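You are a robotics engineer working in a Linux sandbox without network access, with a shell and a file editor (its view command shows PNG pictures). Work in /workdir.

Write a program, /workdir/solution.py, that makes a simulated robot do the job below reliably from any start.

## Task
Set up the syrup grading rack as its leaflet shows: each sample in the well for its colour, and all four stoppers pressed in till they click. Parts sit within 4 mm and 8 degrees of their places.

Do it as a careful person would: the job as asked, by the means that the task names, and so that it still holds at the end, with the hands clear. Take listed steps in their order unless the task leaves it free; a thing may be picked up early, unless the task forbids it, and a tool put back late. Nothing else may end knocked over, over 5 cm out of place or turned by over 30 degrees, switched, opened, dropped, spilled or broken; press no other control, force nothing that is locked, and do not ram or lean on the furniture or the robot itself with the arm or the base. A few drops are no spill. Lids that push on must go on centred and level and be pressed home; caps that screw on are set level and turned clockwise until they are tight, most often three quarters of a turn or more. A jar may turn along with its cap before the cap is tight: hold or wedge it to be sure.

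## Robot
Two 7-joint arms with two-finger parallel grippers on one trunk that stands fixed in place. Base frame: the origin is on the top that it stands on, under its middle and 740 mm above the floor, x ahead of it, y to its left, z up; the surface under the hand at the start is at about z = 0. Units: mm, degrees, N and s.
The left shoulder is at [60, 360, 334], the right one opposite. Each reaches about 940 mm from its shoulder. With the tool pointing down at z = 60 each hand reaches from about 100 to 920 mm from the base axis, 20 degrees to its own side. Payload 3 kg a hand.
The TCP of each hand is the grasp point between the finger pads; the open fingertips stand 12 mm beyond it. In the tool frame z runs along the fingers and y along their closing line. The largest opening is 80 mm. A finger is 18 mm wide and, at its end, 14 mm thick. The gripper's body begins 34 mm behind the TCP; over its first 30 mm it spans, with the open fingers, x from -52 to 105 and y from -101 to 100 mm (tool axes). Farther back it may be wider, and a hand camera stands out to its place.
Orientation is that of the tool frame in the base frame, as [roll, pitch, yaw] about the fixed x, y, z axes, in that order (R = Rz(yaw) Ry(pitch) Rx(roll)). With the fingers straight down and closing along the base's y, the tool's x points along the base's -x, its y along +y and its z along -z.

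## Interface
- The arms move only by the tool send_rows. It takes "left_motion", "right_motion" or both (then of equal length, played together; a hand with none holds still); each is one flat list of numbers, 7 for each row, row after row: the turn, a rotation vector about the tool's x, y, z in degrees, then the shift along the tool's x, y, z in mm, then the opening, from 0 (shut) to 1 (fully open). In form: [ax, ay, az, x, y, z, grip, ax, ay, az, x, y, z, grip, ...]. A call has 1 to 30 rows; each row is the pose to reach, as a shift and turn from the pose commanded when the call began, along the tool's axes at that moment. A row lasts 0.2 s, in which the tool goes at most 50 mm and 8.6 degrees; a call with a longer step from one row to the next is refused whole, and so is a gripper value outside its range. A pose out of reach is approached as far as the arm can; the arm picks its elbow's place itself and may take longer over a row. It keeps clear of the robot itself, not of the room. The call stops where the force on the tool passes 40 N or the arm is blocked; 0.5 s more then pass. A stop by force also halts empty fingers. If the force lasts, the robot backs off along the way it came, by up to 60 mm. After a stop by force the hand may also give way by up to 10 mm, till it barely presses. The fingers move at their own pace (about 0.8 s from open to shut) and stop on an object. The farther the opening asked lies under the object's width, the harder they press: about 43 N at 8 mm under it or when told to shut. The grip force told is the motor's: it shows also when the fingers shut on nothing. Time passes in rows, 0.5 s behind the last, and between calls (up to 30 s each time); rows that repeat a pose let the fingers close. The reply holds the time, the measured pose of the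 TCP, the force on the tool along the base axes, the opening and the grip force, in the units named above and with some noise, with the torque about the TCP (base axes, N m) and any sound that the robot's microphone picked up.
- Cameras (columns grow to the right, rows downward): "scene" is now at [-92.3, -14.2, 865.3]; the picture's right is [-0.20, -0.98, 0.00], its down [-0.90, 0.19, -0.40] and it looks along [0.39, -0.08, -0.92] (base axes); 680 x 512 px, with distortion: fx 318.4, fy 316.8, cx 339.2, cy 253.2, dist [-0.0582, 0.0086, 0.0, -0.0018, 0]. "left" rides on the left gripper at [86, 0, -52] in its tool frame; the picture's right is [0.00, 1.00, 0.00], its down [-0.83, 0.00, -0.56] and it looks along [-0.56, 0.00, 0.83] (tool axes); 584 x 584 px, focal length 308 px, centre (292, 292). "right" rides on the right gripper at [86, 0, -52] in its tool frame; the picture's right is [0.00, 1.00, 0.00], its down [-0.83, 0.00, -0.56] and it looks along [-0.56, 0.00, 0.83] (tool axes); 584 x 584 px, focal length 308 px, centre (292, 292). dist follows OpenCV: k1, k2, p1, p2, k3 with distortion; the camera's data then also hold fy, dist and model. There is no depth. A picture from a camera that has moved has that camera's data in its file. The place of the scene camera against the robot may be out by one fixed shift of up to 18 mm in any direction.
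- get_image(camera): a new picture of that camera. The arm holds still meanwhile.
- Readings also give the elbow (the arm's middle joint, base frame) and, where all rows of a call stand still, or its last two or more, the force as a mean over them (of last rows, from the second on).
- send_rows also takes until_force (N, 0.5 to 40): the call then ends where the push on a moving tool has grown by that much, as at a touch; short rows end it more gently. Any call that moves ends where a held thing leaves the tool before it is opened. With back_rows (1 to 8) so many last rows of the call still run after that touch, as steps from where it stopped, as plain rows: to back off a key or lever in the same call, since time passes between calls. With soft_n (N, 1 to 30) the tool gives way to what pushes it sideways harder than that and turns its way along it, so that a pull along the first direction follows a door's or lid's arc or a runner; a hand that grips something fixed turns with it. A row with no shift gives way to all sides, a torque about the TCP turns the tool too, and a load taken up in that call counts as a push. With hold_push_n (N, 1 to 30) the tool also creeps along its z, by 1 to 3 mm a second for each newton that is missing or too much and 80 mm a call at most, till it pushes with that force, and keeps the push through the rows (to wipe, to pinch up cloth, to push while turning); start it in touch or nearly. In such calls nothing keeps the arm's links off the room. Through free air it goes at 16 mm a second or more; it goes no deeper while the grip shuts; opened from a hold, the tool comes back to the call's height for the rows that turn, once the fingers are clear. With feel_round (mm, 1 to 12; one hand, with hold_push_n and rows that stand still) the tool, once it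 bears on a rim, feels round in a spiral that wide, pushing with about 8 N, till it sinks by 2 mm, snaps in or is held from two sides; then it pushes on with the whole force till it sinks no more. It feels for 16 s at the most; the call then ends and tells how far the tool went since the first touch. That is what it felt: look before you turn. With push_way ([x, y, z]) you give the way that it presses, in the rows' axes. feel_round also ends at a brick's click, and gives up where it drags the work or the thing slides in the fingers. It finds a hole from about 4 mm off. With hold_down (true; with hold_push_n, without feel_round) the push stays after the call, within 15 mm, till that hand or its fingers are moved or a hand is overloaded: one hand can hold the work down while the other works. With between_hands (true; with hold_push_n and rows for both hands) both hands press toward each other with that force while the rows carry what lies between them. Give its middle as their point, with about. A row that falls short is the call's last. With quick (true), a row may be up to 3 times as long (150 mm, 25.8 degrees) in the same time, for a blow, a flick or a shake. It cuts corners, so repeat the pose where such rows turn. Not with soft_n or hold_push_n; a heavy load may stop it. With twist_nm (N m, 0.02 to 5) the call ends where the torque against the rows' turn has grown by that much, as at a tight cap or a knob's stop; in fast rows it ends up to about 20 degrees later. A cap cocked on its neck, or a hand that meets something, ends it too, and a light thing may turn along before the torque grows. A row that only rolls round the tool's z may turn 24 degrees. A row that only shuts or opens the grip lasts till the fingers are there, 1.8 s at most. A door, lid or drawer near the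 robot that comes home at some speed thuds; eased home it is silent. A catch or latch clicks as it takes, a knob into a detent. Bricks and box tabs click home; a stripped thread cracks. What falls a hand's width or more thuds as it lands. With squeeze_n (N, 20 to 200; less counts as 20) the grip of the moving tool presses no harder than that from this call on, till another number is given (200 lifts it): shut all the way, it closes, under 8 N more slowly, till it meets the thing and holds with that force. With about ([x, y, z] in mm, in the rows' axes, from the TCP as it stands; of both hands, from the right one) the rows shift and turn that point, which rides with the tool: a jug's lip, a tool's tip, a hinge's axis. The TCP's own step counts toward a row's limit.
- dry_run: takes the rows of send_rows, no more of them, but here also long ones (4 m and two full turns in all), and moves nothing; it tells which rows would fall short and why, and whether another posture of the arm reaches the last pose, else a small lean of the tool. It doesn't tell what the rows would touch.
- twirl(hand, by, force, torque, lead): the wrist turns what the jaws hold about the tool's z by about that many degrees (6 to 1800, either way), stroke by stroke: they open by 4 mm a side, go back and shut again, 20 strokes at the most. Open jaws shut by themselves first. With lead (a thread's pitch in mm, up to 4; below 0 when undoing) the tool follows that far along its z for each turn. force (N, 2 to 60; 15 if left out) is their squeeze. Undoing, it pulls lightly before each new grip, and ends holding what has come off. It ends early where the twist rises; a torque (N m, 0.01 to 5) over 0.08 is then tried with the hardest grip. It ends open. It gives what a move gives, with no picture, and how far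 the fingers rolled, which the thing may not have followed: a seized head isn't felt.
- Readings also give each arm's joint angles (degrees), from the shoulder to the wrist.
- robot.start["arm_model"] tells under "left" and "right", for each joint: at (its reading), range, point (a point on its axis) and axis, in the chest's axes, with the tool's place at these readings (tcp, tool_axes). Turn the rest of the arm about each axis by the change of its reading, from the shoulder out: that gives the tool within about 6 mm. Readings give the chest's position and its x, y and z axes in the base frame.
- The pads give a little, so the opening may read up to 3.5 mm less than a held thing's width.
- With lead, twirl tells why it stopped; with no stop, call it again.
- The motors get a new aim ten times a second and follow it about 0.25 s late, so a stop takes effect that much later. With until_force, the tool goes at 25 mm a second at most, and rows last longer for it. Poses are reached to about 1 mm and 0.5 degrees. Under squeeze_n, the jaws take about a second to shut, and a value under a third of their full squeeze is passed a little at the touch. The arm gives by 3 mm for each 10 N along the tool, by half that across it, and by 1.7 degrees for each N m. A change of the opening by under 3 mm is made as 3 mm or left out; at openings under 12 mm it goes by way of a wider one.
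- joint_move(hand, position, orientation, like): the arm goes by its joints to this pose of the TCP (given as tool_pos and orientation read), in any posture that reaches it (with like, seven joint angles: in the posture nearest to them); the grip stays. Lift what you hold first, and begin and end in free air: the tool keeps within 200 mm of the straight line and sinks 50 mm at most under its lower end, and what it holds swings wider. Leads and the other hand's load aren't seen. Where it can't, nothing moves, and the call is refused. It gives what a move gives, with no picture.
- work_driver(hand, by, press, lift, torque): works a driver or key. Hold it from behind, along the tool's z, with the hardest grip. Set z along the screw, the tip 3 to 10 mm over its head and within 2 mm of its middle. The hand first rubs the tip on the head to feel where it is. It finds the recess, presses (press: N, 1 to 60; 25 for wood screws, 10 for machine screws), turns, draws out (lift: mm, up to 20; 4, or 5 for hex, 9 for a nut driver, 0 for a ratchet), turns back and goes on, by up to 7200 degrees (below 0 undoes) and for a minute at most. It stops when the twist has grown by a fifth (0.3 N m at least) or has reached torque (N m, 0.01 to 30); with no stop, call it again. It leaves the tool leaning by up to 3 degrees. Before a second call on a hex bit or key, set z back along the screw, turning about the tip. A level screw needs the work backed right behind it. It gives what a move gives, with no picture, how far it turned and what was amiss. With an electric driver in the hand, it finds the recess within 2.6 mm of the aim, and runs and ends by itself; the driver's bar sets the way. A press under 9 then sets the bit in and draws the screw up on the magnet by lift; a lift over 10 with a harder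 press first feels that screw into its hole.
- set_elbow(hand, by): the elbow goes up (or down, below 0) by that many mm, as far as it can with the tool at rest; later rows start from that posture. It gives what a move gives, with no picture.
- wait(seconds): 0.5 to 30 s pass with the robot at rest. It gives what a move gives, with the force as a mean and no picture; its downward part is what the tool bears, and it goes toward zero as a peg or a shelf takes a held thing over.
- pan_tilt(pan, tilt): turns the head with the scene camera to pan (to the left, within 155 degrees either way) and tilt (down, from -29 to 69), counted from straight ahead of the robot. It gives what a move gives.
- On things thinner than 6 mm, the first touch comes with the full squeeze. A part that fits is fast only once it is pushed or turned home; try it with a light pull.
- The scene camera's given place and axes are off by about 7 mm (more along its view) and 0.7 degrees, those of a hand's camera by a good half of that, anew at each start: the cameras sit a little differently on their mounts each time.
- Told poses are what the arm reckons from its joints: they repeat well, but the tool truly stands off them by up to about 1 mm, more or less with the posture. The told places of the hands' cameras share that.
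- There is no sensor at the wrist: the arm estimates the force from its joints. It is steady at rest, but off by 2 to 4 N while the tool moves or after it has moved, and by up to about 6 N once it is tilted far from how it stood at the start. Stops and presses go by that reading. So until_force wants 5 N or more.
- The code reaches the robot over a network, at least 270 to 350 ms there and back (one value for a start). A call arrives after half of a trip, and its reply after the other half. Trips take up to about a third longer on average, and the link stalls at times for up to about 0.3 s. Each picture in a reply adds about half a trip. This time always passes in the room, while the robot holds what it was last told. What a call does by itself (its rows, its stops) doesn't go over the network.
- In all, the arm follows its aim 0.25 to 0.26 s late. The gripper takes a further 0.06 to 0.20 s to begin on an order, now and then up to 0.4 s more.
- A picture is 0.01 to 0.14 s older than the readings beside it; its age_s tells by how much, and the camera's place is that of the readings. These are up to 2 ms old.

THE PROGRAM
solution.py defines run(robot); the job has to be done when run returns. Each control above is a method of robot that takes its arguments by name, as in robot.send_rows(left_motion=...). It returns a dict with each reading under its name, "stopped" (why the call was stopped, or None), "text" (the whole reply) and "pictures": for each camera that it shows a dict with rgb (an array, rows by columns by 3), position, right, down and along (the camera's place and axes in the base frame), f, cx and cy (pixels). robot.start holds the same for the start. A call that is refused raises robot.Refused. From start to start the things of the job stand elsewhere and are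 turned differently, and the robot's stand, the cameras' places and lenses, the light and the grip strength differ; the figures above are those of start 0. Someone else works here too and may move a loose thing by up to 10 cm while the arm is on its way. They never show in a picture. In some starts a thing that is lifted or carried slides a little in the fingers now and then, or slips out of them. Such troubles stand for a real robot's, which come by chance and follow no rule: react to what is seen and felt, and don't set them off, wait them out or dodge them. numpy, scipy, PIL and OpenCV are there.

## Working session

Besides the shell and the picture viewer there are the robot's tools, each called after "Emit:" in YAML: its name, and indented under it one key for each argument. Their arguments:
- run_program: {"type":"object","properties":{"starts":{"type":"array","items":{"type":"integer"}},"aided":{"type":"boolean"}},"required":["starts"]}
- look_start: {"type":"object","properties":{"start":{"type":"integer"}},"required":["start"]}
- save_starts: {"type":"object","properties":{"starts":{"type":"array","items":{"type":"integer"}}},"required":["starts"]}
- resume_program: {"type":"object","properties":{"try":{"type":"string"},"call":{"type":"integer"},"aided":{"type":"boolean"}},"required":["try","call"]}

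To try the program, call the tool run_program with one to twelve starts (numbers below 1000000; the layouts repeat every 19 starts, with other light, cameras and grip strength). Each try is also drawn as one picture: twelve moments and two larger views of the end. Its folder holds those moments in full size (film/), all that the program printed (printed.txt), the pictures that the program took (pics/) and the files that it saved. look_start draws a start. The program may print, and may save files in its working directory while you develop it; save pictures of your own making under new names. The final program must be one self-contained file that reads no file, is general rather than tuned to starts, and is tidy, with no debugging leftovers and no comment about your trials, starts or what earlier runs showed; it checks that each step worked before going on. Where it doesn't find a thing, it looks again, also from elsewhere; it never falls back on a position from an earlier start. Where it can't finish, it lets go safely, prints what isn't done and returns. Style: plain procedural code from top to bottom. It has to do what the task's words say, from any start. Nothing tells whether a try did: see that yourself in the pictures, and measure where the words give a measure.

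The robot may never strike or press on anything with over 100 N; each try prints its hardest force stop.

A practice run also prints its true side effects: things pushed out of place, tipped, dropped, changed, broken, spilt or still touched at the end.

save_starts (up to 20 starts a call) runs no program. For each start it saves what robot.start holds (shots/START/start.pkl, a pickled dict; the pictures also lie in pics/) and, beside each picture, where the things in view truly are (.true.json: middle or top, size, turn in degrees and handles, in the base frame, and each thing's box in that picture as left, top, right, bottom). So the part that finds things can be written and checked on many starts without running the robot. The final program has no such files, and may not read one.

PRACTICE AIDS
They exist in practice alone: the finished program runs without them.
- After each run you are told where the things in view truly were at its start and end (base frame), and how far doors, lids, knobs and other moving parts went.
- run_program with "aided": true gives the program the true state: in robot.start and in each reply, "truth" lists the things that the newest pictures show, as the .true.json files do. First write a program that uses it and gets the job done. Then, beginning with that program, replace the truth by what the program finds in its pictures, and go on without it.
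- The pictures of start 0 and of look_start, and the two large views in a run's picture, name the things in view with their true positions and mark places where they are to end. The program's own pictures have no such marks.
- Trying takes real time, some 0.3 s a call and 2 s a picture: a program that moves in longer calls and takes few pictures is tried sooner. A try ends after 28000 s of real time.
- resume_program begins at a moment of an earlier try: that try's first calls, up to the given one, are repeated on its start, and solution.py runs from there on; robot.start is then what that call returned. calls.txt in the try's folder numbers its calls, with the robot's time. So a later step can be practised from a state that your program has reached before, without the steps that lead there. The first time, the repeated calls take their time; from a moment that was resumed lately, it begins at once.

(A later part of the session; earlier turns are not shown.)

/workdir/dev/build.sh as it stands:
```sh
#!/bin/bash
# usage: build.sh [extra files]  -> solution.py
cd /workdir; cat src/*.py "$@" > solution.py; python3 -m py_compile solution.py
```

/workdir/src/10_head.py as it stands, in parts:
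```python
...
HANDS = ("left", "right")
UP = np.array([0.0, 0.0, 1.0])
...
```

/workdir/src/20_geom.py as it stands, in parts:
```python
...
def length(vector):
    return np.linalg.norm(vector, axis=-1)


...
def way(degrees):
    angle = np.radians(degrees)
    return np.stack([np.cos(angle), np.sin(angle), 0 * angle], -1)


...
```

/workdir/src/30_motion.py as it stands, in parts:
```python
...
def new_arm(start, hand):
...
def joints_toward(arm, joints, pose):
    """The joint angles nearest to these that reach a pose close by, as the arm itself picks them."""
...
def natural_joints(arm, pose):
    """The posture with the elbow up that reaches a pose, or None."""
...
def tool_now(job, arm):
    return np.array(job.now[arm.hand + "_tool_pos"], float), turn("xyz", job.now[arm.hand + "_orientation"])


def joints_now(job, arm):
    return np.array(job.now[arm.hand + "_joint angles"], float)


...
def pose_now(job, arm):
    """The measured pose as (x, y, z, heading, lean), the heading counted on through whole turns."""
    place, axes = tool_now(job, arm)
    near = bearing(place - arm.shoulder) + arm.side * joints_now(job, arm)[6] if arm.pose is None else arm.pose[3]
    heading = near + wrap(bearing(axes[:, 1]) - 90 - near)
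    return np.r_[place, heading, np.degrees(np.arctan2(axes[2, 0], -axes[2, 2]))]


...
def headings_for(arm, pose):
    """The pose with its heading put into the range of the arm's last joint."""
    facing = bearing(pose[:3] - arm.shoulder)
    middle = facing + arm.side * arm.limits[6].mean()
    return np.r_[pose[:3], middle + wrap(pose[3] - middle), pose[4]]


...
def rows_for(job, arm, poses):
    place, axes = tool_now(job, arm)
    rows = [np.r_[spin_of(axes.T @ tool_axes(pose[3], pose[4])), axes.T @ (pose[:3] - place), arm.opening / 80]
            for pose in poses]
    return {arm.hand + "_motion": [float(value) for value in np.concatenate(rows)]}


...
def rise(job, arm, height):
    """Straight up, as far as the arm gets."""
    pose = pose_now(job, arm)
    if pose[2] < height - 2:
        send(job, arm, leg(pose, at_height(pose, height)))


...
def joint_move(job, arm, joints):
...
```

Emit:
run_program:
  starts: [16,13,5]
  aided: true

```text
start 16: the program ran to its end; ended at 239 s after 111 calls; force stops 0; side effects: none; picture: runs/007_start16/film.png
truly, at the start (base frame, mm): grading rack middle [319.0, -139.0, 20.0], turned -143.0 degrees; golden syrup sample middle [352.0, 23.0, 43.0], turned 142.0 degrees; amber syrup sample middle [147.0, 142.0, 37.0], turned 105.0 degrees; dark syrup sample middle [406.0, 97.0, 43.0], turned -170.0 degrees; very dark syrup sample middle [260.0, 74.0, 43.0], turned 128.0 degrees; hydrometer middle [339.0, -441.0, 72.0], turned -88.0 degrees; backing plate middle [404.0, -439.0, 51.0], turned -88.0 degrees; stopper middle [471.0, -341.0, 15.0], turned 119.0 degrees; stopper middle [275.0, -417.0, 18.0], turned -178.0 degrees; syrup grading leaflet middle [575.0, -200.0, 133.0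], turned -89.0 degrees; sample tray middle [330.0, 95.0, 6.0], turned -90.0 degrees; stopper tray middle [336.0, -441.0, 15.0], turned -88.0 degrees; green t-shirt middle [409.0, 312.0, 32.0], its own corners (two of the hem, then the upper outer ends) [[405.0, 391.0, 1.0], [413.0, 319.0, 1.0], [311.0, 263.0, 1.0], [486.0, 367.0, 1.0]], the middle of its top edge [387.0, 228.0, 5.0], 21% lying open
truly, at the end (base frame, mm): grading rack middle [319.0, -139.0, 20.0], turned -143.0 degrees; golden syrup sample middle [352.0, 23.0, 43.0], turned 142.0 degrees; amber syrup sample middle [147.0, 142.0, 37.0], turned 105.0 degrees; dark syrup sample middle [406.0, 97.0, 43.0], turned -170.0 degrees; very dark syrup sample middle [260.0, 74.0, 43.0], turned 128.0 degrees; hydrometer middle [339.0, -441.0, 72.0], turned -88.0 degrees; backing plate middle [404.0, -439.0, 51.0], turned -88.0 degrees; stopper middle [471.0, -341.0, 15.0], turned 119.0 degrees; stopper middle [275.0, -417.0, 18.0], turned -178.0 degrees; stopper middle [189.0, -497.0, 12.0], turned -19.0 degrees; stopper tray middle [336.0, -441.0, 15.0], turned -88.0 degrees; syrup grading leaflet middle [575.0, -200.0, 133.0], turned -89.0 degrees
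A the right arm didn't get to [ 70. 121. 160. 195.   0.] (None)
NONE stopper [ 155. -410.   16.]
  no stopper left [ 275. -417.   31.  -90.  -20.] [ 71.  64.   4.  70.   5.  28. -21.] hort: row 2 (row 2: the arm would meet the other arm; short by 95.0 mm and 0.0 deg
stopper the left arm can't swing to [ 275. -417.  320.]: it found no way there; nothing moved
stopper the left arm can't swing to [ 275. -417.  320.]: it found no way there; nothing moved
stopper the left arm can't swing to [ 275. -417.  320.]: it found no way there; nothing moved
stopper the left arm can't swing to [ 275. -417.  320.]: it found no way there; nothing moved
stopper the left arm can't swing to [ 275. -417.  320.]: it found no way there; nothing moved
NONE stopper [ 275. -417.   22.]
NONE stopper [ 471. -341.   16.]
  no hydrometer left [ 339. -441.  119.  -75.  -20.] [70. 64.  1. 56.  1. 41. -5.] hort: row 2 (row 2: the arm would meet the other arm; short by 20.0 mm and 0.0 deg
  no hydrometer left [ 339. -441.  119. -255.   22.] [  70.   62.    1.   59.    1.   37. -186.] hort: row 14 (row 14: the arm would meet the other arm; short by 32.0 mm and 0.0 de
hydrometer the left arm can't swing to [ 339. -441.  320.]: it found no way there; nothing moved
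time 238.8 4

start 13: the program ran to its end; ended at 238 s after 126 calls; force stops 0; side effects: none; picture: runs/007_start13/film.png
truly, at the start (base frame, mm): grading rack middle [307.0, 142.0, 20.0], turned -9.0 degrees; golden syrup sample middle [376.0, 361.0, 43.0], turned 127.0 degrees; amber syrup sample middle [264.0, 410.0, 43.0], turned -90.0 degrees; dark syrup sample middle [318.0, 411.0, 43.0], turned 23.0 degrees; very dark syrup sample middle [269.0, 296.0, 43.0], turned 60.0 degrees; hydrometer middle [333.0, -150.0, 72.0], turned -90.0 degrees; backing plate middle [396.0, -150.0, 51.0], turned -90.0 degrees; stopper middle [239.0, -13.0, 12.0], turned 155.0 degrees; stopper middle [188.0, -267.0, 12.0], turned 101.0 degrees; stopper middle [250.0, -126.0, 18.0], turned 39.0 degrees; stopper middle [209.0, -187.0, 11.0], turned 92.0 degrees; syrup grading leaflet middle [575.0, 140.0, 133.0], turned -88.0 degrees; stopper tray middle [330.0, -150.0, 15.0], turned -90.0 degrees; green t-shirt middle [409.0, 612.0, 32.0], its own corners (two of the hem, then the upper outer ends) [[405.0, 691.0, 1.0], [413.0, 619.0, 1.0], [311.0, 563.0, 1.0], [486.0, 667.0, 1.0]], the middle of its top edge [387.0, 528.0, 5.0], 21% lying open; sample tray middle [314.0, 371.0, 6.0], turned -83.0 degrees
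truly, at the end (base frame, mm): grading rack middle [307.0, 142.0, 20.0], turned -9.0 degrees; golden syrup sample middle [376.0, 361.0, 43.0], turned 127.0 degrees; amber syrup sample middle [264.0, 410.0, 43.0], turned -90.0 degrees; dark syrup sample middle [318.0, 411.0, 43.0], turned 23.0 degrees; very dark syrup sample middle [269.0, 296.0, 43.0], turned 60.0 degrees; hydrometer middle [333.0, -150.0, 72.0], turned -90.0 degrees; backing plate middle [396.0, -150.0, 51.0], turned -90.0 degrees; stopper middle [239.0, -13.0, 12.0], turned 155.0 degrees; stopper middle [188.0, -267.0, 12.0], turned 101.0 degrees; stopper middle [250.0, -126.0, 18.0], turned 39.0 degrees; stopper middle [209.0, -187.0, 11.0], turned 92.0 degrees; stopper tray middle [330.0, -150.0, 15.0], turned -90.0 degrees; syrup grading leaflet middle [575.0, 140.0, 133.0], turned -88.0 degrees; green t-shirt middle [409.0, 612.0, 32.0], its own corners (two of the hem, then the upper outer ends) [[405.0, 691.0, 1.0], [413.0, 619.0, 1.0], [311.0, 563.0, 1.0], [486.0, 667.0, 1.0]], the middle of its top edge [387.0, 528.0, 5.0], 21% lying open
sample the right arm can't swing to [264. 410. 320.]: it found no way there; nothing moved
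sample the right arm can't swing to [264. 410. 320.]: it found no way there; nothing moved
sample the right arm can't swing to [264. 410. 320.]: it found no way there; nothing moved
sample the right arm can't swing to [264. 410. 320.]: it found no way there; nothing moved
sample the right arm can't swing to [264. 410. 320.]: it found no way there; nothing moved
sample the right arm can't swing to [264. 410. 320.]: it found no way there; nothing moved
NONE sample [264. 410.   6.]
sample the right arm can't swing to [269. 296. 320.]: it found no way there; nothing moved
sample the right arm can't swing to [269. 296. 320.]: it found no way there; nothing moved
stopper the left arm can't swing to [ 188. -267.  320.]: it found no way there; nothing moved
stopper the left arm can't swing to [ 188. -267.  320.]: it found no way there; nothing moved
stopper the left arm can't swing to [ 188. -267.  320.]: it found no way there; nothing moved
stopper the left arm can't swing to [ 188. -267.  320.]: it found no way there; nothing moved
stopper the left arm can't swing to [ 188. -267.  320.]: it found no way there; nothing moved
stopper the left arm can't swing to [ 188. -267.  320.]: it found no way there; nothing moved
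NONE stopper [ 188. -267.   16.]
stopper the left arm can't swing to [ 209. -187.  320.]: it found no way there; nothing moved
stopper the left arm can't swing to [ 209. -187.  320.]: it found no way there; nothing moved
stopper the left arm can't swing to [ 209. -187.  320.]: it found no way there; nothing moved
stopper the left arm can't swing to [ 209. -187.  320.]: it found no way there; nothing moved
stopper the left arm can't swing to [ 209. -187.  320.]: it found no way there; nothing moved
stopper the left arm can't swing to [ 209. -187.  320.]: it found no way there; nothing moved
NONE stopper [ 209. -187.   16.]
time 237.7 4

start 5: the program ran to its end; ended at 273 s after 147 calls; force stops 0; side effects: none; picture: runs/007_start5/film.png
truly, at the start (base frame, mm): grading rack middle [314.0, -5.0, 20.0], turned 179.0 degrees; golden syrup sample middle [401.0, 254.0, 43.0], turned 131.0 degrees; amber syrup sample middle [260.0, 354.0, 43.0], turned 68.0 degrees; dark syrup sample middle [389.0, 316.0, 43.0], turned -153.0 degrees; very dark syrup sample middle [303.0, 266.0, 43.0], turned -121.0 degrees; hydrometer middle [331.0, -253.0, 72.0], turned -87.0 degrees; backing plate middle [394.0, -249.0, 51.0], turned -87.0 degrees; stopper middle [317.0, -168.0, 18.0], turned -20.0 degrees; stopper middle [202.0, -237.0, 10.0], turned 151.0 degrees; stopper middle [172.0, -286.0, 12.0], turned 112.0 degrees; stopper middle [240.0, -271.0, 18.0], turned -38.0 degrees; syrup grading leaflet middle [583.0, -4.0, 133.0], turned -91.0 degrees; stopper tray middle [328.0, -253.0, 15.0], turned -87.0 degrees
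truly, at the end (base frame, mm): grading rack middle [314.0, -5.0, 20.0], turned 179.0 degrees; golden syrup sample middle [401.0, 254.0, 43.0], turned 131.0 degrees; amber syrup sample middle [260.0, 354.0, 43.0], turned 68.0 degrees; dark syrup sample middle [389.0, 316.0, 43.0], turned -153.0 degrees; very dark syrup sample middle [303.0, 266.0, 43.0], turned -121.0 degrees; hydrometer middle [331.0, -253.0, 72.0], turned -87.0 degrees; backing plate middle [394.0, -249.0, 51.0], turned -87.0 degrees; stopper middle [317.0, -168.0, 18.0], turned -20.0 degrees; stopper middle [202.0, -237.0, 10.0], turned 151.0 degrees; stopper middle [172.0, -286.0, 12.0], turned 112.0 degrees; stopper middle [240.0, -271.0, 18.0], turned -38.0 degrees; stopper tray middle [328.0, -253.0, 15.0], turned -87.0 degrees; syrup grading leaflet middle [583.0, -4.0, 133.0], turned -91.0 degrees
[260. 354.  61. 158.   0.] [ 74.  55.  -0.  75.   0.  50. -84.] short: row 2 (row 2: the arm would meet the other arm; short by 24.0 mm and 0.0 deg
sample the right arm can't swing to [260. 354. 320.]: it found no way there; nothing moved
sample the right arm can't swing to [260. 354. 320.]: it found no way there; nothing moved
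sample the right arm can't swing to [260. 354. 320.]: it found no way there; nothing moved
sample the right arm can't swing to [260. 354. 320.]: it found no way there; nothing moved
sample the right arm can't swing to [260. 354. 320.]: it found no way there; nothing moved
NONE sample [260. 354.   6.]
A the right arm didn't get to [234. 307. 166. 149.   0.] (None)
stopper the left arm can't swing to [ 202. -237.  320.]: it found no way there; nothing moved
stopper the left arm can't swing to [ 202. -237.  320.]: it found no way there; nothing moved
stopper the left arm can't swing to [ 202. -237.  320.]: it found no way there; nothing moved
stopper the left arm can't swing to [ 202. -237.  320.]: it found no way there; nothing moved
stopper the left arm can't swing to [ 202. -237.  320.]: it found no way there; nothing moved
stopper the left arm can't swing to [ 202. -237.  320.]: it found no way there; nothing moved
NONE stopper [ 202. -237.   16.]
stopper the left arm can't swing to [ 172. -286.  320.]: it found no way there; nothing moved
stopper the left arm can't swing to [ 172. -286.  320.]: it found no way there; nothing moved
stopper the left arm can't swing to [ 172. -286.  320.]: it found no way there; nothing moved
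stopper the left arm can't swing to [ 172. -286.  320.]: it found no way there; nothing moved
stopper the left arm can't swing to [ 172. -286.  320.]: it found no way there; nothing moved
stopper the left arm can't swing to [ 172. -286.  320.]: it found no way there; nothing moved
NONE stopper [ 172. -286.   16.]
stopper the left arm can't swing to [ 240. -271.  320.]: it found no way there; nothing moved
stopper the left arm can't swing to [ 240. -271.  320.]: it found no way there; nothing moved
stopper the left arm can't swing to [ 240. -271.  320.]: it found no way there; nothing moved
stopper the left arm can't swing to [ 240. -271.  320.]: it found no way there; nothing moved
stopper the left arm can't swing to [ 240. -271.  320.]: it found no way there; nothing moved
stopper the left arm can't swing to [ 240. -271.  320.]: it found no way there; nothing moved
NONE stopper [ 240. -271.   22.]
time 272.6 4
```

```bash
cd /workdir; ls runs
```

```text
002_start13
003_start14
004_start7
005_start15
006_start2
007_start13
007_start16
007_start5
```

```bash
cd /workdir; cat > dev/x_test3.py <<'E'

import pickle,re
def run(robot):
    np.set_printoptions(precision=0, suppress=True, linewidth=150)
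    job = Record(robot=robot, now=robot.start, arms=[new_arm(robot.start, h) for h in HANDS], failures=[], things=[], clutter=np.zeros((0,3)))
    L,R=job.arms
    P=np.array([20.,-42,0,72,0,90,-45])
    out=[]
    for a in job.arms:
        rise(job,a,340); q0=joints_now(job,a)
        for s in (.5,1):
            joint_move(job,a,q0+s*(P-q0)); print(a.hand,joints_now(job,a),tool_now(job,a)[0],job.now['time'])
    robot.get_image(camera='scene')
    a=R
    q1=natural_joints(a,np.array([330,60,330,57,0.])); q0=joints_now(job,a)
    try: joint_move(job,a,q1)
    except Setback as e:
        print(e)
        for s in (.5,1): joint_move(job,a,q0+s*(q1-q0))
    print(joints_now(job,a),q1,job.now['time'])
    for az in (10,-35,-75):
        for z in (50,200,320):
            line=[]
            for dh,lean in ((180,0),(90,0),(0,0),(180,-20)):
                mk=lambda r: headings_for(a,np.r_[L.shoulder+r*way(az)+z*UP,az+dh,lean])
                p0=pose_now(job,a); first=mk(330)
                if az==10: first[:2]=[330,300]
                poses=[p0+(first-p0)*s for s in np.arange(1,9)/8]+[mk(r) for r in np.linspace(300 if az!=10 else 260,90,22)]
                txt=robot.dry_run(**rows_for(job,a,poses))['text']
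                m=re.search(r'\(row (\d+): ([^;]*);',txt)
                if m:
                    k=int(m.group(1))-1; q=joints_now(job,a)
                    for p in poses[:k+1]:
                        for _ in range(2): q,_ok=joints_toward(a,q,p)
                    out.append((az,z,dh,lean,poses[k],q,m.group(2)))
                    line.append(f"{length(poses[k][:2]-L.shoulder[:2]):.0f}{m.group(2)[-4:]}")
                else: line.append('-')
            print(az,z,line)
    pickle.dump(out,open('out.pkl','wb'))
E
dev/build.sh dev/x_test3.py
```

```text
(no output)
```

Emit:
run_program:
  starts: [18]
  aided: true

```text
start 18: the program ran to its end; ended at 29 s after 44 calls; force stops 0; side effects: none; picture: runs/008_start18/film.png
truly, at the start (base frame, mm): grading rack middle [393.0, -171.0, 20.0], turned -88.0 degrees; golden syrup sample middle [393.0, 78.0, 43.0], turned 66.0 degrees; amber syrup sample middle [132.0, 166.0, 37.0], turned 84.0 degrees; dark syrup sample middle [386.0, 150.0, 43.0], turned -33.0 degrees; very dark syrup sample middle [271.0, 21.0, 43.0], turned -82.0 degrees; hydrometer middle [333.0, -450.0, 72.0], turned -90.0 degrees; backing plate middle [396.0, -450.0, 51.0], turned -90.0 degrees; stopper middle [288.0, -289.0, 12.0], turned -60.0 degrees; stopper middle [287.0, -387.0, 18.0], turned -160.0 degrees; syrup grading leaflet middle [572.0, -167.0, 133.0], turned -85.0 degrees; stopper tray middle [330.0, -450.0, 15.0], turned -90.0 degrees; sample tray middle [319.0, 87.0, 6.0], turned -89.0 degrees
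truly, at the end (base frame, mm): grading rack middle [393.0, -171.0, 20.0], turned -88.0 degrees; golden syrup sample middle [393.0, 78.0, 43.0], turned 66.0 degrees; amber syrup sample middle [132.0, 166.0, 37.0], turned 84.0 degrees; dark syrup sample middle [386.0, 150.0, 43.0], turned -33.0 degrees; very dark syrup sample middle [271.0, 21.0, 43.0], turned -82.0 degrees; hydrometer middle [333.0, -450.0, 72.0], turned -90.0 degrees; backing plate middle [396.0, -450.0, 51.0], turned -90.0 degrees; stopper middle [288.0, -289.0, 12.0], turned -60.0 degrees; stopper middle [287.0, -387.0, 18.0], turned -160.0 degrees; stopper middle [193.0, -401.0, 12.0], turned -130.0 degrees; stopper middle [258.0, -443.0, 18.0], turned -35.0 degrees; sample tray middle [319.0, 87.0, 6.0], turned -89.0 degrees; green t-shirt middle [409.0, 312.0, 32.0], its own corners (two of the hem, then the upper outer ends) [[405.0, 391.0, 1.0], [413.0, 319.0, 1.0], [311.0, 263.0, 1.0], [486.0, 367.0, 1.0]], the middle of its top edge [387.0, 228.0, 5.0], 21% lying open; syrup grading leaflet middle [572.0, -167.0, 133.0], turned -85.0 degrees
left [ 26. -12.   4.  83.  -1.  79.  -2.] [515.  91. 728.] 3.8
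left [ 20. -42.   0.  72.  -0.  90. -45.] [242. 294. 970.] 6.0
right [  1. -32.   0. 106.   0.  76. -31.] [ 488. -350.  694.] 9.1
right [ 20. -42.   0.  72.   0.  90. -45.] [ 241. -294.  971.] 11.2
[ 55.  -8.   2. 128.   0.  60.   0.] [ 57.  -8.   0. 128.   0.  60.   0.] 14.4
10 50 ['260ched', '203 arm', '260ched', '260ched']
10 200 ['187 arm', '187 arm', '260ched', '260ched']
10 320 ['260ched', '260ched', '260ched', '260ched']
-35 50 ['150body', '200body', '210body', '130body']
-35 200 ['110 arm', '160 arm', '140 arm', '-']
-35 320 ['110 arm', '160 arm', '160 arm', '90 arm']
-75 50 ['150body', '200body', '334body', '130body']
-75 200 ['150 arm', '190 arm', '334body', '110 arm']
-75 320 ['160 arm', '210 arm', '334body', '140 arm']
```

```bash
cd /workdir; ls; ls src dev runs; cat src/10_head.py src/20_geom.py src/25_shapes.py
```

```text
__pycache__
dev
pics
runs
shots
solution.py
src
start0
dev:
base0.py
build.sh
lib.py
m1.py
m2.py
m3.py
sheet.py
t.py
t_plan.py
truthlib.py
x_collect.py
x_test1.py
x_test2.py
x_test3.py

runs:
002_start13
003_start14
004_start7
005_start15
006_start2
007_start13
007_start16
007_start5
008_start18

src:
10_head.py
20_geom.py
25_shapes.py
30_motion.py
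60_plan.py
"""Sets up the syrup grading rack: four samples, four stoppers, the hydrometer, the backing plate.

Units are mm, degrees and N. A tool pose is a place with a heading (the way that the hand camera
faces) and a lean about the closing line (above 0 with the camera side up).
"""
from types import SimpleNamespace as Record

import cv2
import numpy as np
from scipy import ndimage
from scipy.optimize import least_squares
from scipy.spatial.transform import Rotation

HANDS = ("left", "right")
UP = np.array([0.0, 0.0, 1.0])
HIGH = 320.0  # a height of the TCP that clears everything on the table
PARKED = np.array([-62.0, -12.0, 0.0, 122.0, 0.0, 70.0, -28.0])  # joint angles of an arm put away to its side

# The rack in its own frame: x runs from the golden well to the round hole, y toward the slot.
RACK_TOP, RACK_FLOOR, RACK_HALF = 40.0, 10.0, (135.0, 40.0)
WELLS, WELL_HALF = [(-105.0, -12.0), (-50.0, -12.0), (5.0, -12.0), (60.0, -12.0)], 15.8
HOLE, HOLE_RADIUS = (112.0, -12.0), 8.6
SLOT, SLOT_HALF = (-22.5, 27.0), (101.2, 2.6)


# ---------------------------------------------------------------- geometry

def turn(axis, degrees):
    return Rotation.from_euler(axis, degrees, degrees=True).as_matrix()


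def spin(vector):
    return Rotation.from_rotvec(vector, degrees=True).as_matrix()


def spin_of(matrix):
    return Rotation.from_matrix(matrix).as_rotvec(degrees=True)


def tool_axes(heading, lean):
    return turn("z", heading) @ turn("y", 180.0 + lean)


def wrap(angle, period=360.0):
    return (angle + period / 2) % period - period / 2


def length(vector):
    return np.linalg.norm(vector, axis=-1)


def unit(vector):
    return vector / np.maximum(length(vector), 1e-9)[..., None]


def bearing(vector):
    return np.degrees(np.arctan2(vector[..., 1], vector[..., 0]))


def way(degrees):
    angle = np.radians(degrees)
    return np.stack([np.cos(angle), np.sin(angle), 0 * angle], -1)


def placed(pose, points):
    """Points of a level thing with the pose (x, y, z, yaw), in the base frame."""
    return np.asarray(points, float) @ turn("z", pose[3]).T + pose[:3]


def corners(low, high):
    return np.array([[x, y, z] for x in (low[0], high[0]) for y in (low[1], high[1])
                     for z in (low[2], high[2])], float)


def line_marks(start, end, count):
    """Marks along an edge: rows of a point and the edge's direction there."""
    start, end = np.array(start, float), np.array(end, float)
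    share = (np.arange(count)[:, None] + 0.5) / count
    return np.hstack([start + share * (end - start), np.tile(unit(end - start), (count, 1))])


def ring_marks(x, y, z, radius, count):
    angles = (np.arange(count) + 0.5) * 360.0 / count
    return np.hstack([radius * way(angles) + [x, y, z], way(angles + 90)])


def frame_marks(x, y, z, half_x, half_y, pitch, inset=1.5):
    """Marks round a level rectangle, counter-clockwise."""
    sides = []
    for angle, out, half in ((0, half_x, half_y), (90, half_y, half_x), (180, half_x, half_y), (270, half_y, half_x)):
        middle, along = np.array([x, y, z]) + out * way(angle), (half - inset) * way(angle + 90)
        sides.append(line_marks(middle - along, middle + along, max(2, int(2 * half / pitch))))
    return np.vstack(sides)


def moved_marks(marks, axes, origin):
    return np.hstack([marks[:, :3] @ axes.T + origin, marks[:, 3:6] @ axes.T])


# ---------------------------------------------------------------- things

def lathe(profile, count=24):
    """Vertices of a body of revolution from (radius, z) pairs."""
    return np.vstack([radius * way(np.arange(count) * 360.0 / count) + z * UP for radius, z in profile])


def skin(low, high, pitch):
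    """Points all over the faces of a box."""
    ticks = [np.linspace(a, b, max(2, int((b - a) / pitch) + 2)) for a, b in zip(low, high)]
    grid = np.stack(np.meshgrid(*ticks), -1).reshape(-1, 3)
    return grid[((grid == low) | (grid == high)).any(1)]


def rod(radius, low, high, pitch=5.0, count=12):
    return lathe([(radius, z) for z in np.linspace(low, high, int((high - low) / pitch) + 2)], count)


def leaflet_face():
    across, up = np.meshgrid(np.linspace(-210, 210, 43), np.linspace(0, 1, 29))
    return np.stack([across, 123 * up, 265 * up], -1).reshape(-1, 3)


def tray_points():
    rim = frame_marks(0, -3, 12, 114, 99, 5, 0)[:, :3]
    sockets = [lathe([(11, 14)], 8) + [x, -63, 0] for x in (-72, -24, 24, 72)]
    clips = [skin((x - 12, 55, 6), (x + 12, 75, 20), 8) for x in (-70, 70)]
    return np.vstack([rim, rim - [0, 0, 6], rod(12, 6, 30)] + sockets + clips)


CLOUDS = {
    "rack": skin((-137, -42, 0), (137, 42, RACK_TOP), 8),
    "sample": np.vstack([skin((-15, -15, 0), (15, 15, 54), 6), rod(10.5, 56, 73), [[0, 0, 73]]]),
    "stopper": np.vstack([rod(11.5, -7, 7), rod(5.5, -16, -9, count=6), [[0, 0, 7]]]),
    "hydrometer": np.vstack([rod(8, 0, 55, count=8), rod(4, 58, 131, 4, 4)]),
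    "plate": skin((-100, -2, 0), (100, 2, 90), 7),
    "leaflet": leaflet_face(),
    "tray": tray_points(),
}


def new_thing(kind, origin, axes=np.eye(3)):
    return Record(kind=kind, origin=np.array(origin, float), axes=axes, home=False)


def cloud_of(thing):
    return CLOUDS[thing.kind] @ thing.axes.T + thing.origin


def obstacles(job, without=()):
    """Points on everything that is known to stand about."""
    clouds = [cloud_of(thing) for thing in job.things if not any(thing is other for other in without)]
    return np.vstack(clouds + [job.clutter])


def hand_boxes(opening):
    """The hand as boxes (low, high) in the tool frame: fingers, body, lead, camera and wrist."""
    boxes = []
    for half_x, inner, outer, low, high in ((9.5, 0, 15, -6, 12), (10, 2, 21, -18, -6), (11, 6, 27, -34, -18)):
        boxes.append([(-half_x, opening / 2 + inner, low), (half_x, opening / 2 + outer, high)])
        boxes.append([(-half_x, -opening / 2 - outer, low), (half_x, -opening / 2 - inner, high)])
    boxes += [[(-23, -102, -60), (23, 102, -34)], [(-32, -102, -150), (32, 102, -60)],
              [(-53, -17, -97), (-23, 17, -48)], [(23, -9, -106), (80, 9, -70)],
              [(70, -17, -97), (110, 17, -48)], [(-46, -46, -260), (46, 46, -100)]]
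    return np.array(boxes, float)


def box_gap(boxes, origin, axes, points):
    """The least distance (up to 30) from boxes that ride with a tool to the points; below 0 if they meet the table."""
    middle, half = boxes.mean(1), (boxes[:, 1] - boxes[:, 0]) / 2
    if (origin[2] + middle @ axes[2] - half @ np.abs(axes[2])).min() < 2:
        return -1.0
    local = (points - origin) @ axes
    local = local[((local > boxes[:, 0].min(0) - 30) & (local < boxes[:, 1].max(0) + 30)).all(1)]
    out = np.abs(local[:, None] - middle) - half
    return (length(np.maximum(out, 0)) + np.minimum(out.max(-1), 0)).min(initial=30.0)


def robot_points(arms):
    """The arms' columns and shoulders, and the foot of the camera's mast."""
    column = lathe([(78, z) for z in range(0, 150, 20)] + [(62, z) for z in range(150, 250, 20)]
                   + [(radius, 334 + z) for radius, z in ((80, -70), (105, -40), (115, 0), (100, 40), (60, 70))])
    return np.vstack([column + arm.shoulder for arm in arms] + [skin((-90, -48, 0), (70, 48, 110), 15)])
```

```bash
cd /workdir; cat src/30_motion.py
```

```text
# ---------------------------------------------------------------- arms

class Setback(Exception):
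    """A step didn't work out as planned."""


def camera_of(picture):
    axes = np.array([picture["right"], picture["down"], picture["along"]], float).T
    return np.array(picture["position"], float), Rotation.from_matrix(axes).as_matrix()


def new_arm(start, hand):
    model, chest = start["arm_model"][hand], np.array(start["chest position"])
    axes = unit(np.array(model["axis"], float))
    cross = np.array([np.cross(np.eye(3), axis) for axis in axes])
    points = np.array(model["point"], float) + chest
    place, tool = np.array(start[hand + "_tool_pos"], float), turn("xyz", start[hand + "_orientation"])
    eye, camera = camera_of(start["pictures"][hand])
    return Record(hand=hand, side=1 if hand == "left" else -1, zero=np.array(model["at"], float),
                  limits=np.array(model["range"], float), points=points, axes=axes, cross=cross,
                  shoulder=points[0] * [1, 1, 0], tcp=np.array(model["tcp"], float) + chest,
                  tool=Rotation.from_matrix(np.array(model["tool_axes"], float).T).as_matrix(),
                  eye=tool.T @ (eye - place), camera=tool.T @ camera,
                  opening=80.0, load=None, mount=np.zeros(6), pose=None, parked=False)


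def forward(arm, joints):
    """The tool's place and axes, and each joint's point and axis, at these joint angles."""
    angles = np.radians(joints - arm.zero)[:, None, None]
    steps = np.eye(3) + np.sin(angles) * arm.cross + (1 - np.cos(angles)) * (arm.cross @ arm.cross)
    rotation, shift, points, axes = np.eye(3), np.zeros(3), np.empty((7, 3)), np.empty((7, 3))
    for i in range(7):
        points[i], axes[i] = rotation @ arm.points[i] + shift, rotation @ arm.axes[i]
        rotation = rotation @ steps[i]
        shift = points[i] - rotation @ arm.points[i]
    return rotation @ arm.tcp + shift, rotation @ arm.tool, points, axes


def joints_toward(arm, joints, pose):
    """The joint angles nearest to these that reach a pose close by, as the arm itself picks them."""
    goal = tool_axes(pose[3], pose[4])
    for _ in range(3):
        tcp, tool, hinges, axes = forward(arm, joints)
        skew = goal @ tool.T - tool @ goal.T
        error = np.r_[(pose[:3] - tcp) / 300, skew[2, 1] / 2, skew[0, 2] / 2, skew[1, 0] / 2]
        jacobian = np.vstack([np.cross(axes, tcp - hinges).T / 300, axes.T])
        joints = joints + np.degrees(jacobian.T @ np.linalg.solve(jacobian @ jacobian.T + 1e-4 * np.eye(6), error))
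    return joints, length(error) < 0.01


def spare_range(arm, joints):
    """Degrees left to the nearest joint limit, or to a straight elbow."""
    return min(np.minimum(joints - arm.limits[:, 0], arm.limits[:, 1] - joints).min(), joints[3] - 36)


def links_clear(arm, joints, points):
    hinges = forward(arm, joints)[2]
    forearm = hinges[3] + np.linspace(0, 1, 7)[:, None] * (hinges[4] - hinges[3])
    tall = points[points[:, 2] > forearm[:, 2].min() - 85]
    return forearm[:, 2].min() > 90 and length(tall[:, None] - forearm).min(initial=99) > 80


def posture_after(arm, joints, poses, points):
    """The joint angles after these poses, or None where a joint runs out or the forearm meets something."""
    for pose in poses:
        before = joints
        joints, reached = joints_toward(arm, joints, pose)
        if not reached or spare_range(arm, joints) < 2 or np.abs(joints - before).max() > 35 \
                or not links_clear(arm, joints, points):
            return None
    return joints


def natural_joints(arm, pose):
    """The posture with the elbow up that reaches a pose, or None."""
    pose = headings_for(arm, pose)
    facing = bearing(pose[:3] - arm.shoulder)
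    joints = np.array([-arm.side * facing, 15, 0, 130, 0, 35, arm.side * (pose[3] - facing)])
    start = np.r_[forward(arm, joints)[0], pose[3], 0]
    for share in np.linspace(0, 1, 7)[1:]:
        joints, reached = joints_toward(arm, joints, start + share * (pose - start))
    return joints if reached and spare_range(arm, joints) > 3 else None


def tool_now(job, arm):
    return np.array(job.now[arm.hand + "_tool_pos"], float), turn("xyz", job.now[arm.hand + "_orientation"])


def joints_now(job, arm):
    return np.array(job.now[arm.hand + "_joint angles"], float)


def width_now(job, arm):
    return job.now[arm.hand + "_grip_width"]


def pose_now(job, arm):
    """The measured pose as (x, y, z, heading, lean), the heading counted on through whole turns."""
    place, axes = tool_now(job, arm)
    near = bearing(place - arm.shoulder) + arm.side * joints_now(job, arm)[6] if arm.pose is None else arm.pose[3]
    heading = near + wrap(bearing(axes[:, 1]) - 90 - near)
    return np.r_[place, heading, np.degrees(np.arctan2(axes[2, 0], -axes[2, 2]))]


def shifted(pose, shift):
    return pose + np.r_[shift, 0, 0]


def leg(start, end, pace=40.0):
    """Poses from start to end that begin and end gently, at most pace mm apart."""
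    change = end - start
    rows = max(length(change[:3]) / pace, length(change[3:]) / 7.5)
    count = int(np.ceil(rows * 1.2)) + (rows > 1)
    weights = np.minimum(1.0, 0.5 * np.minimum(np.arange(count) + 1, count - np.arange(count)))
    return [start + share * change for share in np.cumsum(weights) / weights.sum()] if count else [end]


def route(arm, start, end, height, timing):
    """Up to a height, across while keeping off the shoulder, and down. The hand turns early, on the way or late."""
    top = max(height, start[2], end[2])
    first, last = np.r_[start[:2], top, start[3:]], np.r_[end[:2], top, end[3:]]
    middle = {"early": np.r_[first[:3], last[3:]], "late": np.r_[last[:3], first[3:]]}.get(timing)
    stops = [start, first, last, end] if middle is None else [start, first, middle, last, end]
    poses = []
    for a, b in zip(stops, stops[1:]):
        if np.abs(a - b).max() < 0.05:
            continue
        near = [min(length(pose[:2] - arm.shoulder[:2]), 350.0) for pose in (a, b)]
        for pose in leg(a, b, 36.0):
            share = length(pose[:2] - a[:2]) / max(length(b[:2] - a[:2]), 1e-6)
            out = pose[:2] - arm.shoulder[:2]
            pose[:2] += unit(out) * max(0.0, near[0] + share * (near[1] - near[0]) - length(out))
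            poses.append(pose)
    return poses or [end]


def headings_for(arm, pose):
    """The pose with its heading put into the range of the arm's last joint."""
    facing = bearing(pose[:3] - arm.shoulder)
    middle = facing + arm.side * arm.limits[6].mean()
    return np.r_[pose[:3], middle + wrap(pose[3] - middle), pose[4]]


def gap_at(boxes, pose, points):
    return box_gap(boxes, pose[:3], tool_axes(pose[3], pose[4]), points)


def find_route(arm, joints, start, end, points, boxes):
    """The lowest route that the joints can follow and that clears everything: (poses, joints at its end)."""
    end = headings_for(arm, end)
    under = -min((corners(*box) @ tool_axes(0, lean)[2]).min() for box in boxes for lean in (start[4], end[4]))
    near = length(end[:2] - start[:2]) < 100 and abs(end[3] - start[3]) < 30
    for clear in (30.0, 65.0, 115.0, 160.0, 210.0, 300.0)[0 if near else 2:]:
        for timing in ("along", "late", "early"):
            poses = route(arm, start, end, clear + max(under, 12.0), timing)
            crossing = [pose for pose in poses
                        if min(np.abs(pose - other)[[0, 1, 3, 4]].max() for other in (start, end)) > 1]
            if all(gap_at(boxes, pose, points) > 14 for pose in crossing):
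                reached = posture_after(arm, joints, poses, points)
                if reached is not None:
                    return poses, reached
    return None, None


def rows_for(job, arm, poses):
    place, axes = tool_now(job, arm)
    rows = [np.r_[spin_of(axes.T @ tool_axes(pose[3], pose[4])), axes.T @ (pose[:3] - place), arm.opening / 80]
            for pose in poses]
    return {arm.hand + "_motion": [float(value) for value in np.concatenate(rows)]}


def send(job, arm, poses, **options):
    """Plays poses in one call and returns why it was stopped, if it was."""
    job.now = job.robot.send_rows(**rows_for(job, arm, poses), **options)
    arm.pose, arm.parked = poses[-1], False
    if job.now["stopped"] or length(tool_now(job, arm)[0] - arm.pose[:3]) > 3:
        arm.pose = np.r_[tool_now(job, arm)[0], pose_now(job, arm)[3:] if len(poses) > 8 else arm.pose[3:]]
    return job.now["stopped"]


def follow(job, arm, poses):
    """Plays a path through free air."""
    calls = -(-len(poses) // 22)
    for part in np.array_split(np.array(poses), calls):
        stopped = send(job, arm, list(part))
        if stopped or length(tool_now(job, arm)[0] - part[-1][:3]) > 6:
            arm.pose = pose_now(job, arm)
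            raise Setback(f"the {arm.hand} arm didn't get to {part[-1].round()} ({stopped})")


def go_straight(job, arm, pose, pace=40.0):
    follow(job, arm, leg(pose_now(job, arm), pose, pace))


def reachable(job, arm, poses):
    """Asks the robot whether the arm gets through these poses from where it is."""
    keep = np.unique(np.linspace(0, len(poses) - 1, min(len(poses), 30)).round().astype(int))
    try:
        return "fall short" not in job.robot.dry_run(**rows_for(job, arm, [poses[i] for i in keep]))["text"]
    except job.robot.Refused:
        return False


def load_box(hold):
    cloud = CLOUDS[hold.thing.kind] @ hold.axes.T + hold.origin
    return np.array([[cloud.min(0), cloud.max(0)]])


def carried_boxes(arm):
    """The hand's boxes, and one round its load."""
    boxes = hand_boxes(max(arm.opening, 30.0))
    return boxes if arm.load is None else np.concatenate([boxes, load_box(arm.load)])


def at_height(pose, height):
    return np.r_[pose[:2], height, pose[3:]]


def rise(job, arm, height):
    """Straight up, as far as the arm gets."""
    pose = pose_now(job, arm)
    if pose[2] < height - 2:
        send(job, arm, leg(pose, at_height(pose, height)))


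def swing_is_clear(job, arm, start, end):
    points, boxes = obstacles(job), hand_boxes(80.0)
    for share in np.linspace(0, 1, 16)[1:]:
        joints = start + share * (end - start)
        tcp, tool = forward(arm, joints)[:2]
        if tcp[2] < 200 or box_gap(boxes, tcp, tool, points) < 20 or not links_clear(arm, joints, points):
            return False
    return True


def joint_move(job, arm, joints):
    tcp, tool = forward(arm, joints)[:2]
    orientation = Rotation.from_matrix(tool).as_euler("xyz", degrees=True)
    try:
        job.now = job.robot.joint_move(hand=arm.hand, position=tcp.tolist(), orientation=orientation.tolist(),
                                       like=joints.tolist())
    except job.robot.Refused as refusal:
        raise Setback(f"the {arm.hand} arm can't swing to {tcp.round()}: {refusal}")
    arm.pose, arm.parked = None, False
    arm.pose = pose_now(job, arm)
    if job.now["stopped"]:
        raise Setback(f"the {arm.hand} arm was stopped in a swing: {job.now['stopped']}")


def swing(job, arm, joints):
    """Takes the empty hand by the joints to a posture high over the table."""
    for height in (HIGH, HIGH + 70, HIGH + 140):
        rise(job, arm, height)
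        if swing_is_clear(job, arm, joints_now(job, arm), joints):
            break
    else:
        joint_move(job, arm, np.r_[joints[0], PARKED[1:6], joints[6]])
    joint_move(job, arm, joints)


def park(job, arm):
    """Puts the arm away to its own side."""
    if not arm.parked:
        swing(job, arm, PARKED)
        arm.parked = True


def make_room(job, arm):
    for other in job.arms:
        if other is not arm:
            park(job, other)


def posture_above(job, arm, pose, joints):
    """The posture high over a pose from which the arm comes down to it with these joint angles."""
    pose = headings_for(arm, pose)
    return posture_after(arm, joints, leg(pose, at_height(pose, max(HIGH, pose[2]))), obstacles(job))


def travel(job, arm, pose):
    """Brings the hand to a pose over whatever stands about."""
    points = obstacles(job, [arm.load.thing] if arm.load else [])
    poses, _ = find_route(arm, joints_now(job, arm), pose_now(job, arm), pose, points, carried_boxes(arm))
    if poses is None:
        raise Setback(f"the {arm.hand} arm has no way to {pose.round()}")
    follow(job, arm, poses)


def reach(job, arm, pose):
    """Brings the empty hand to a pose, in a natural posture."""
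    make_room(job, arm)
    joints = natural_joints(arm, pose)
    above = None if joints is None else posture_above(job, arm, pose, joints)
    if above is None:
        raise Setback(f"the {arm.hand} arm can't reach {pose.round()}")
    poses, after = find_route(arm, joints_now(job, arm), pose_now(job, arm), pose, obstacles(job), carried_boxes(arm))
    if poses is None or np.abs(after - joints).max() > 25:
        swing(job, arm, above)
        poses = leg(pose_now(job, arm), headings_for(arm, pose))
    follow(job, arm, poses)


def set_opening(job, arm, opening, **options):
    arm.opening = opening
    pose = arm.pose
    job.now = job.robot.send_rows(**{arm.hand + "_motion": [0.0] * 6 + [opening / 80]}, **options)
    arm.pose = pose
```

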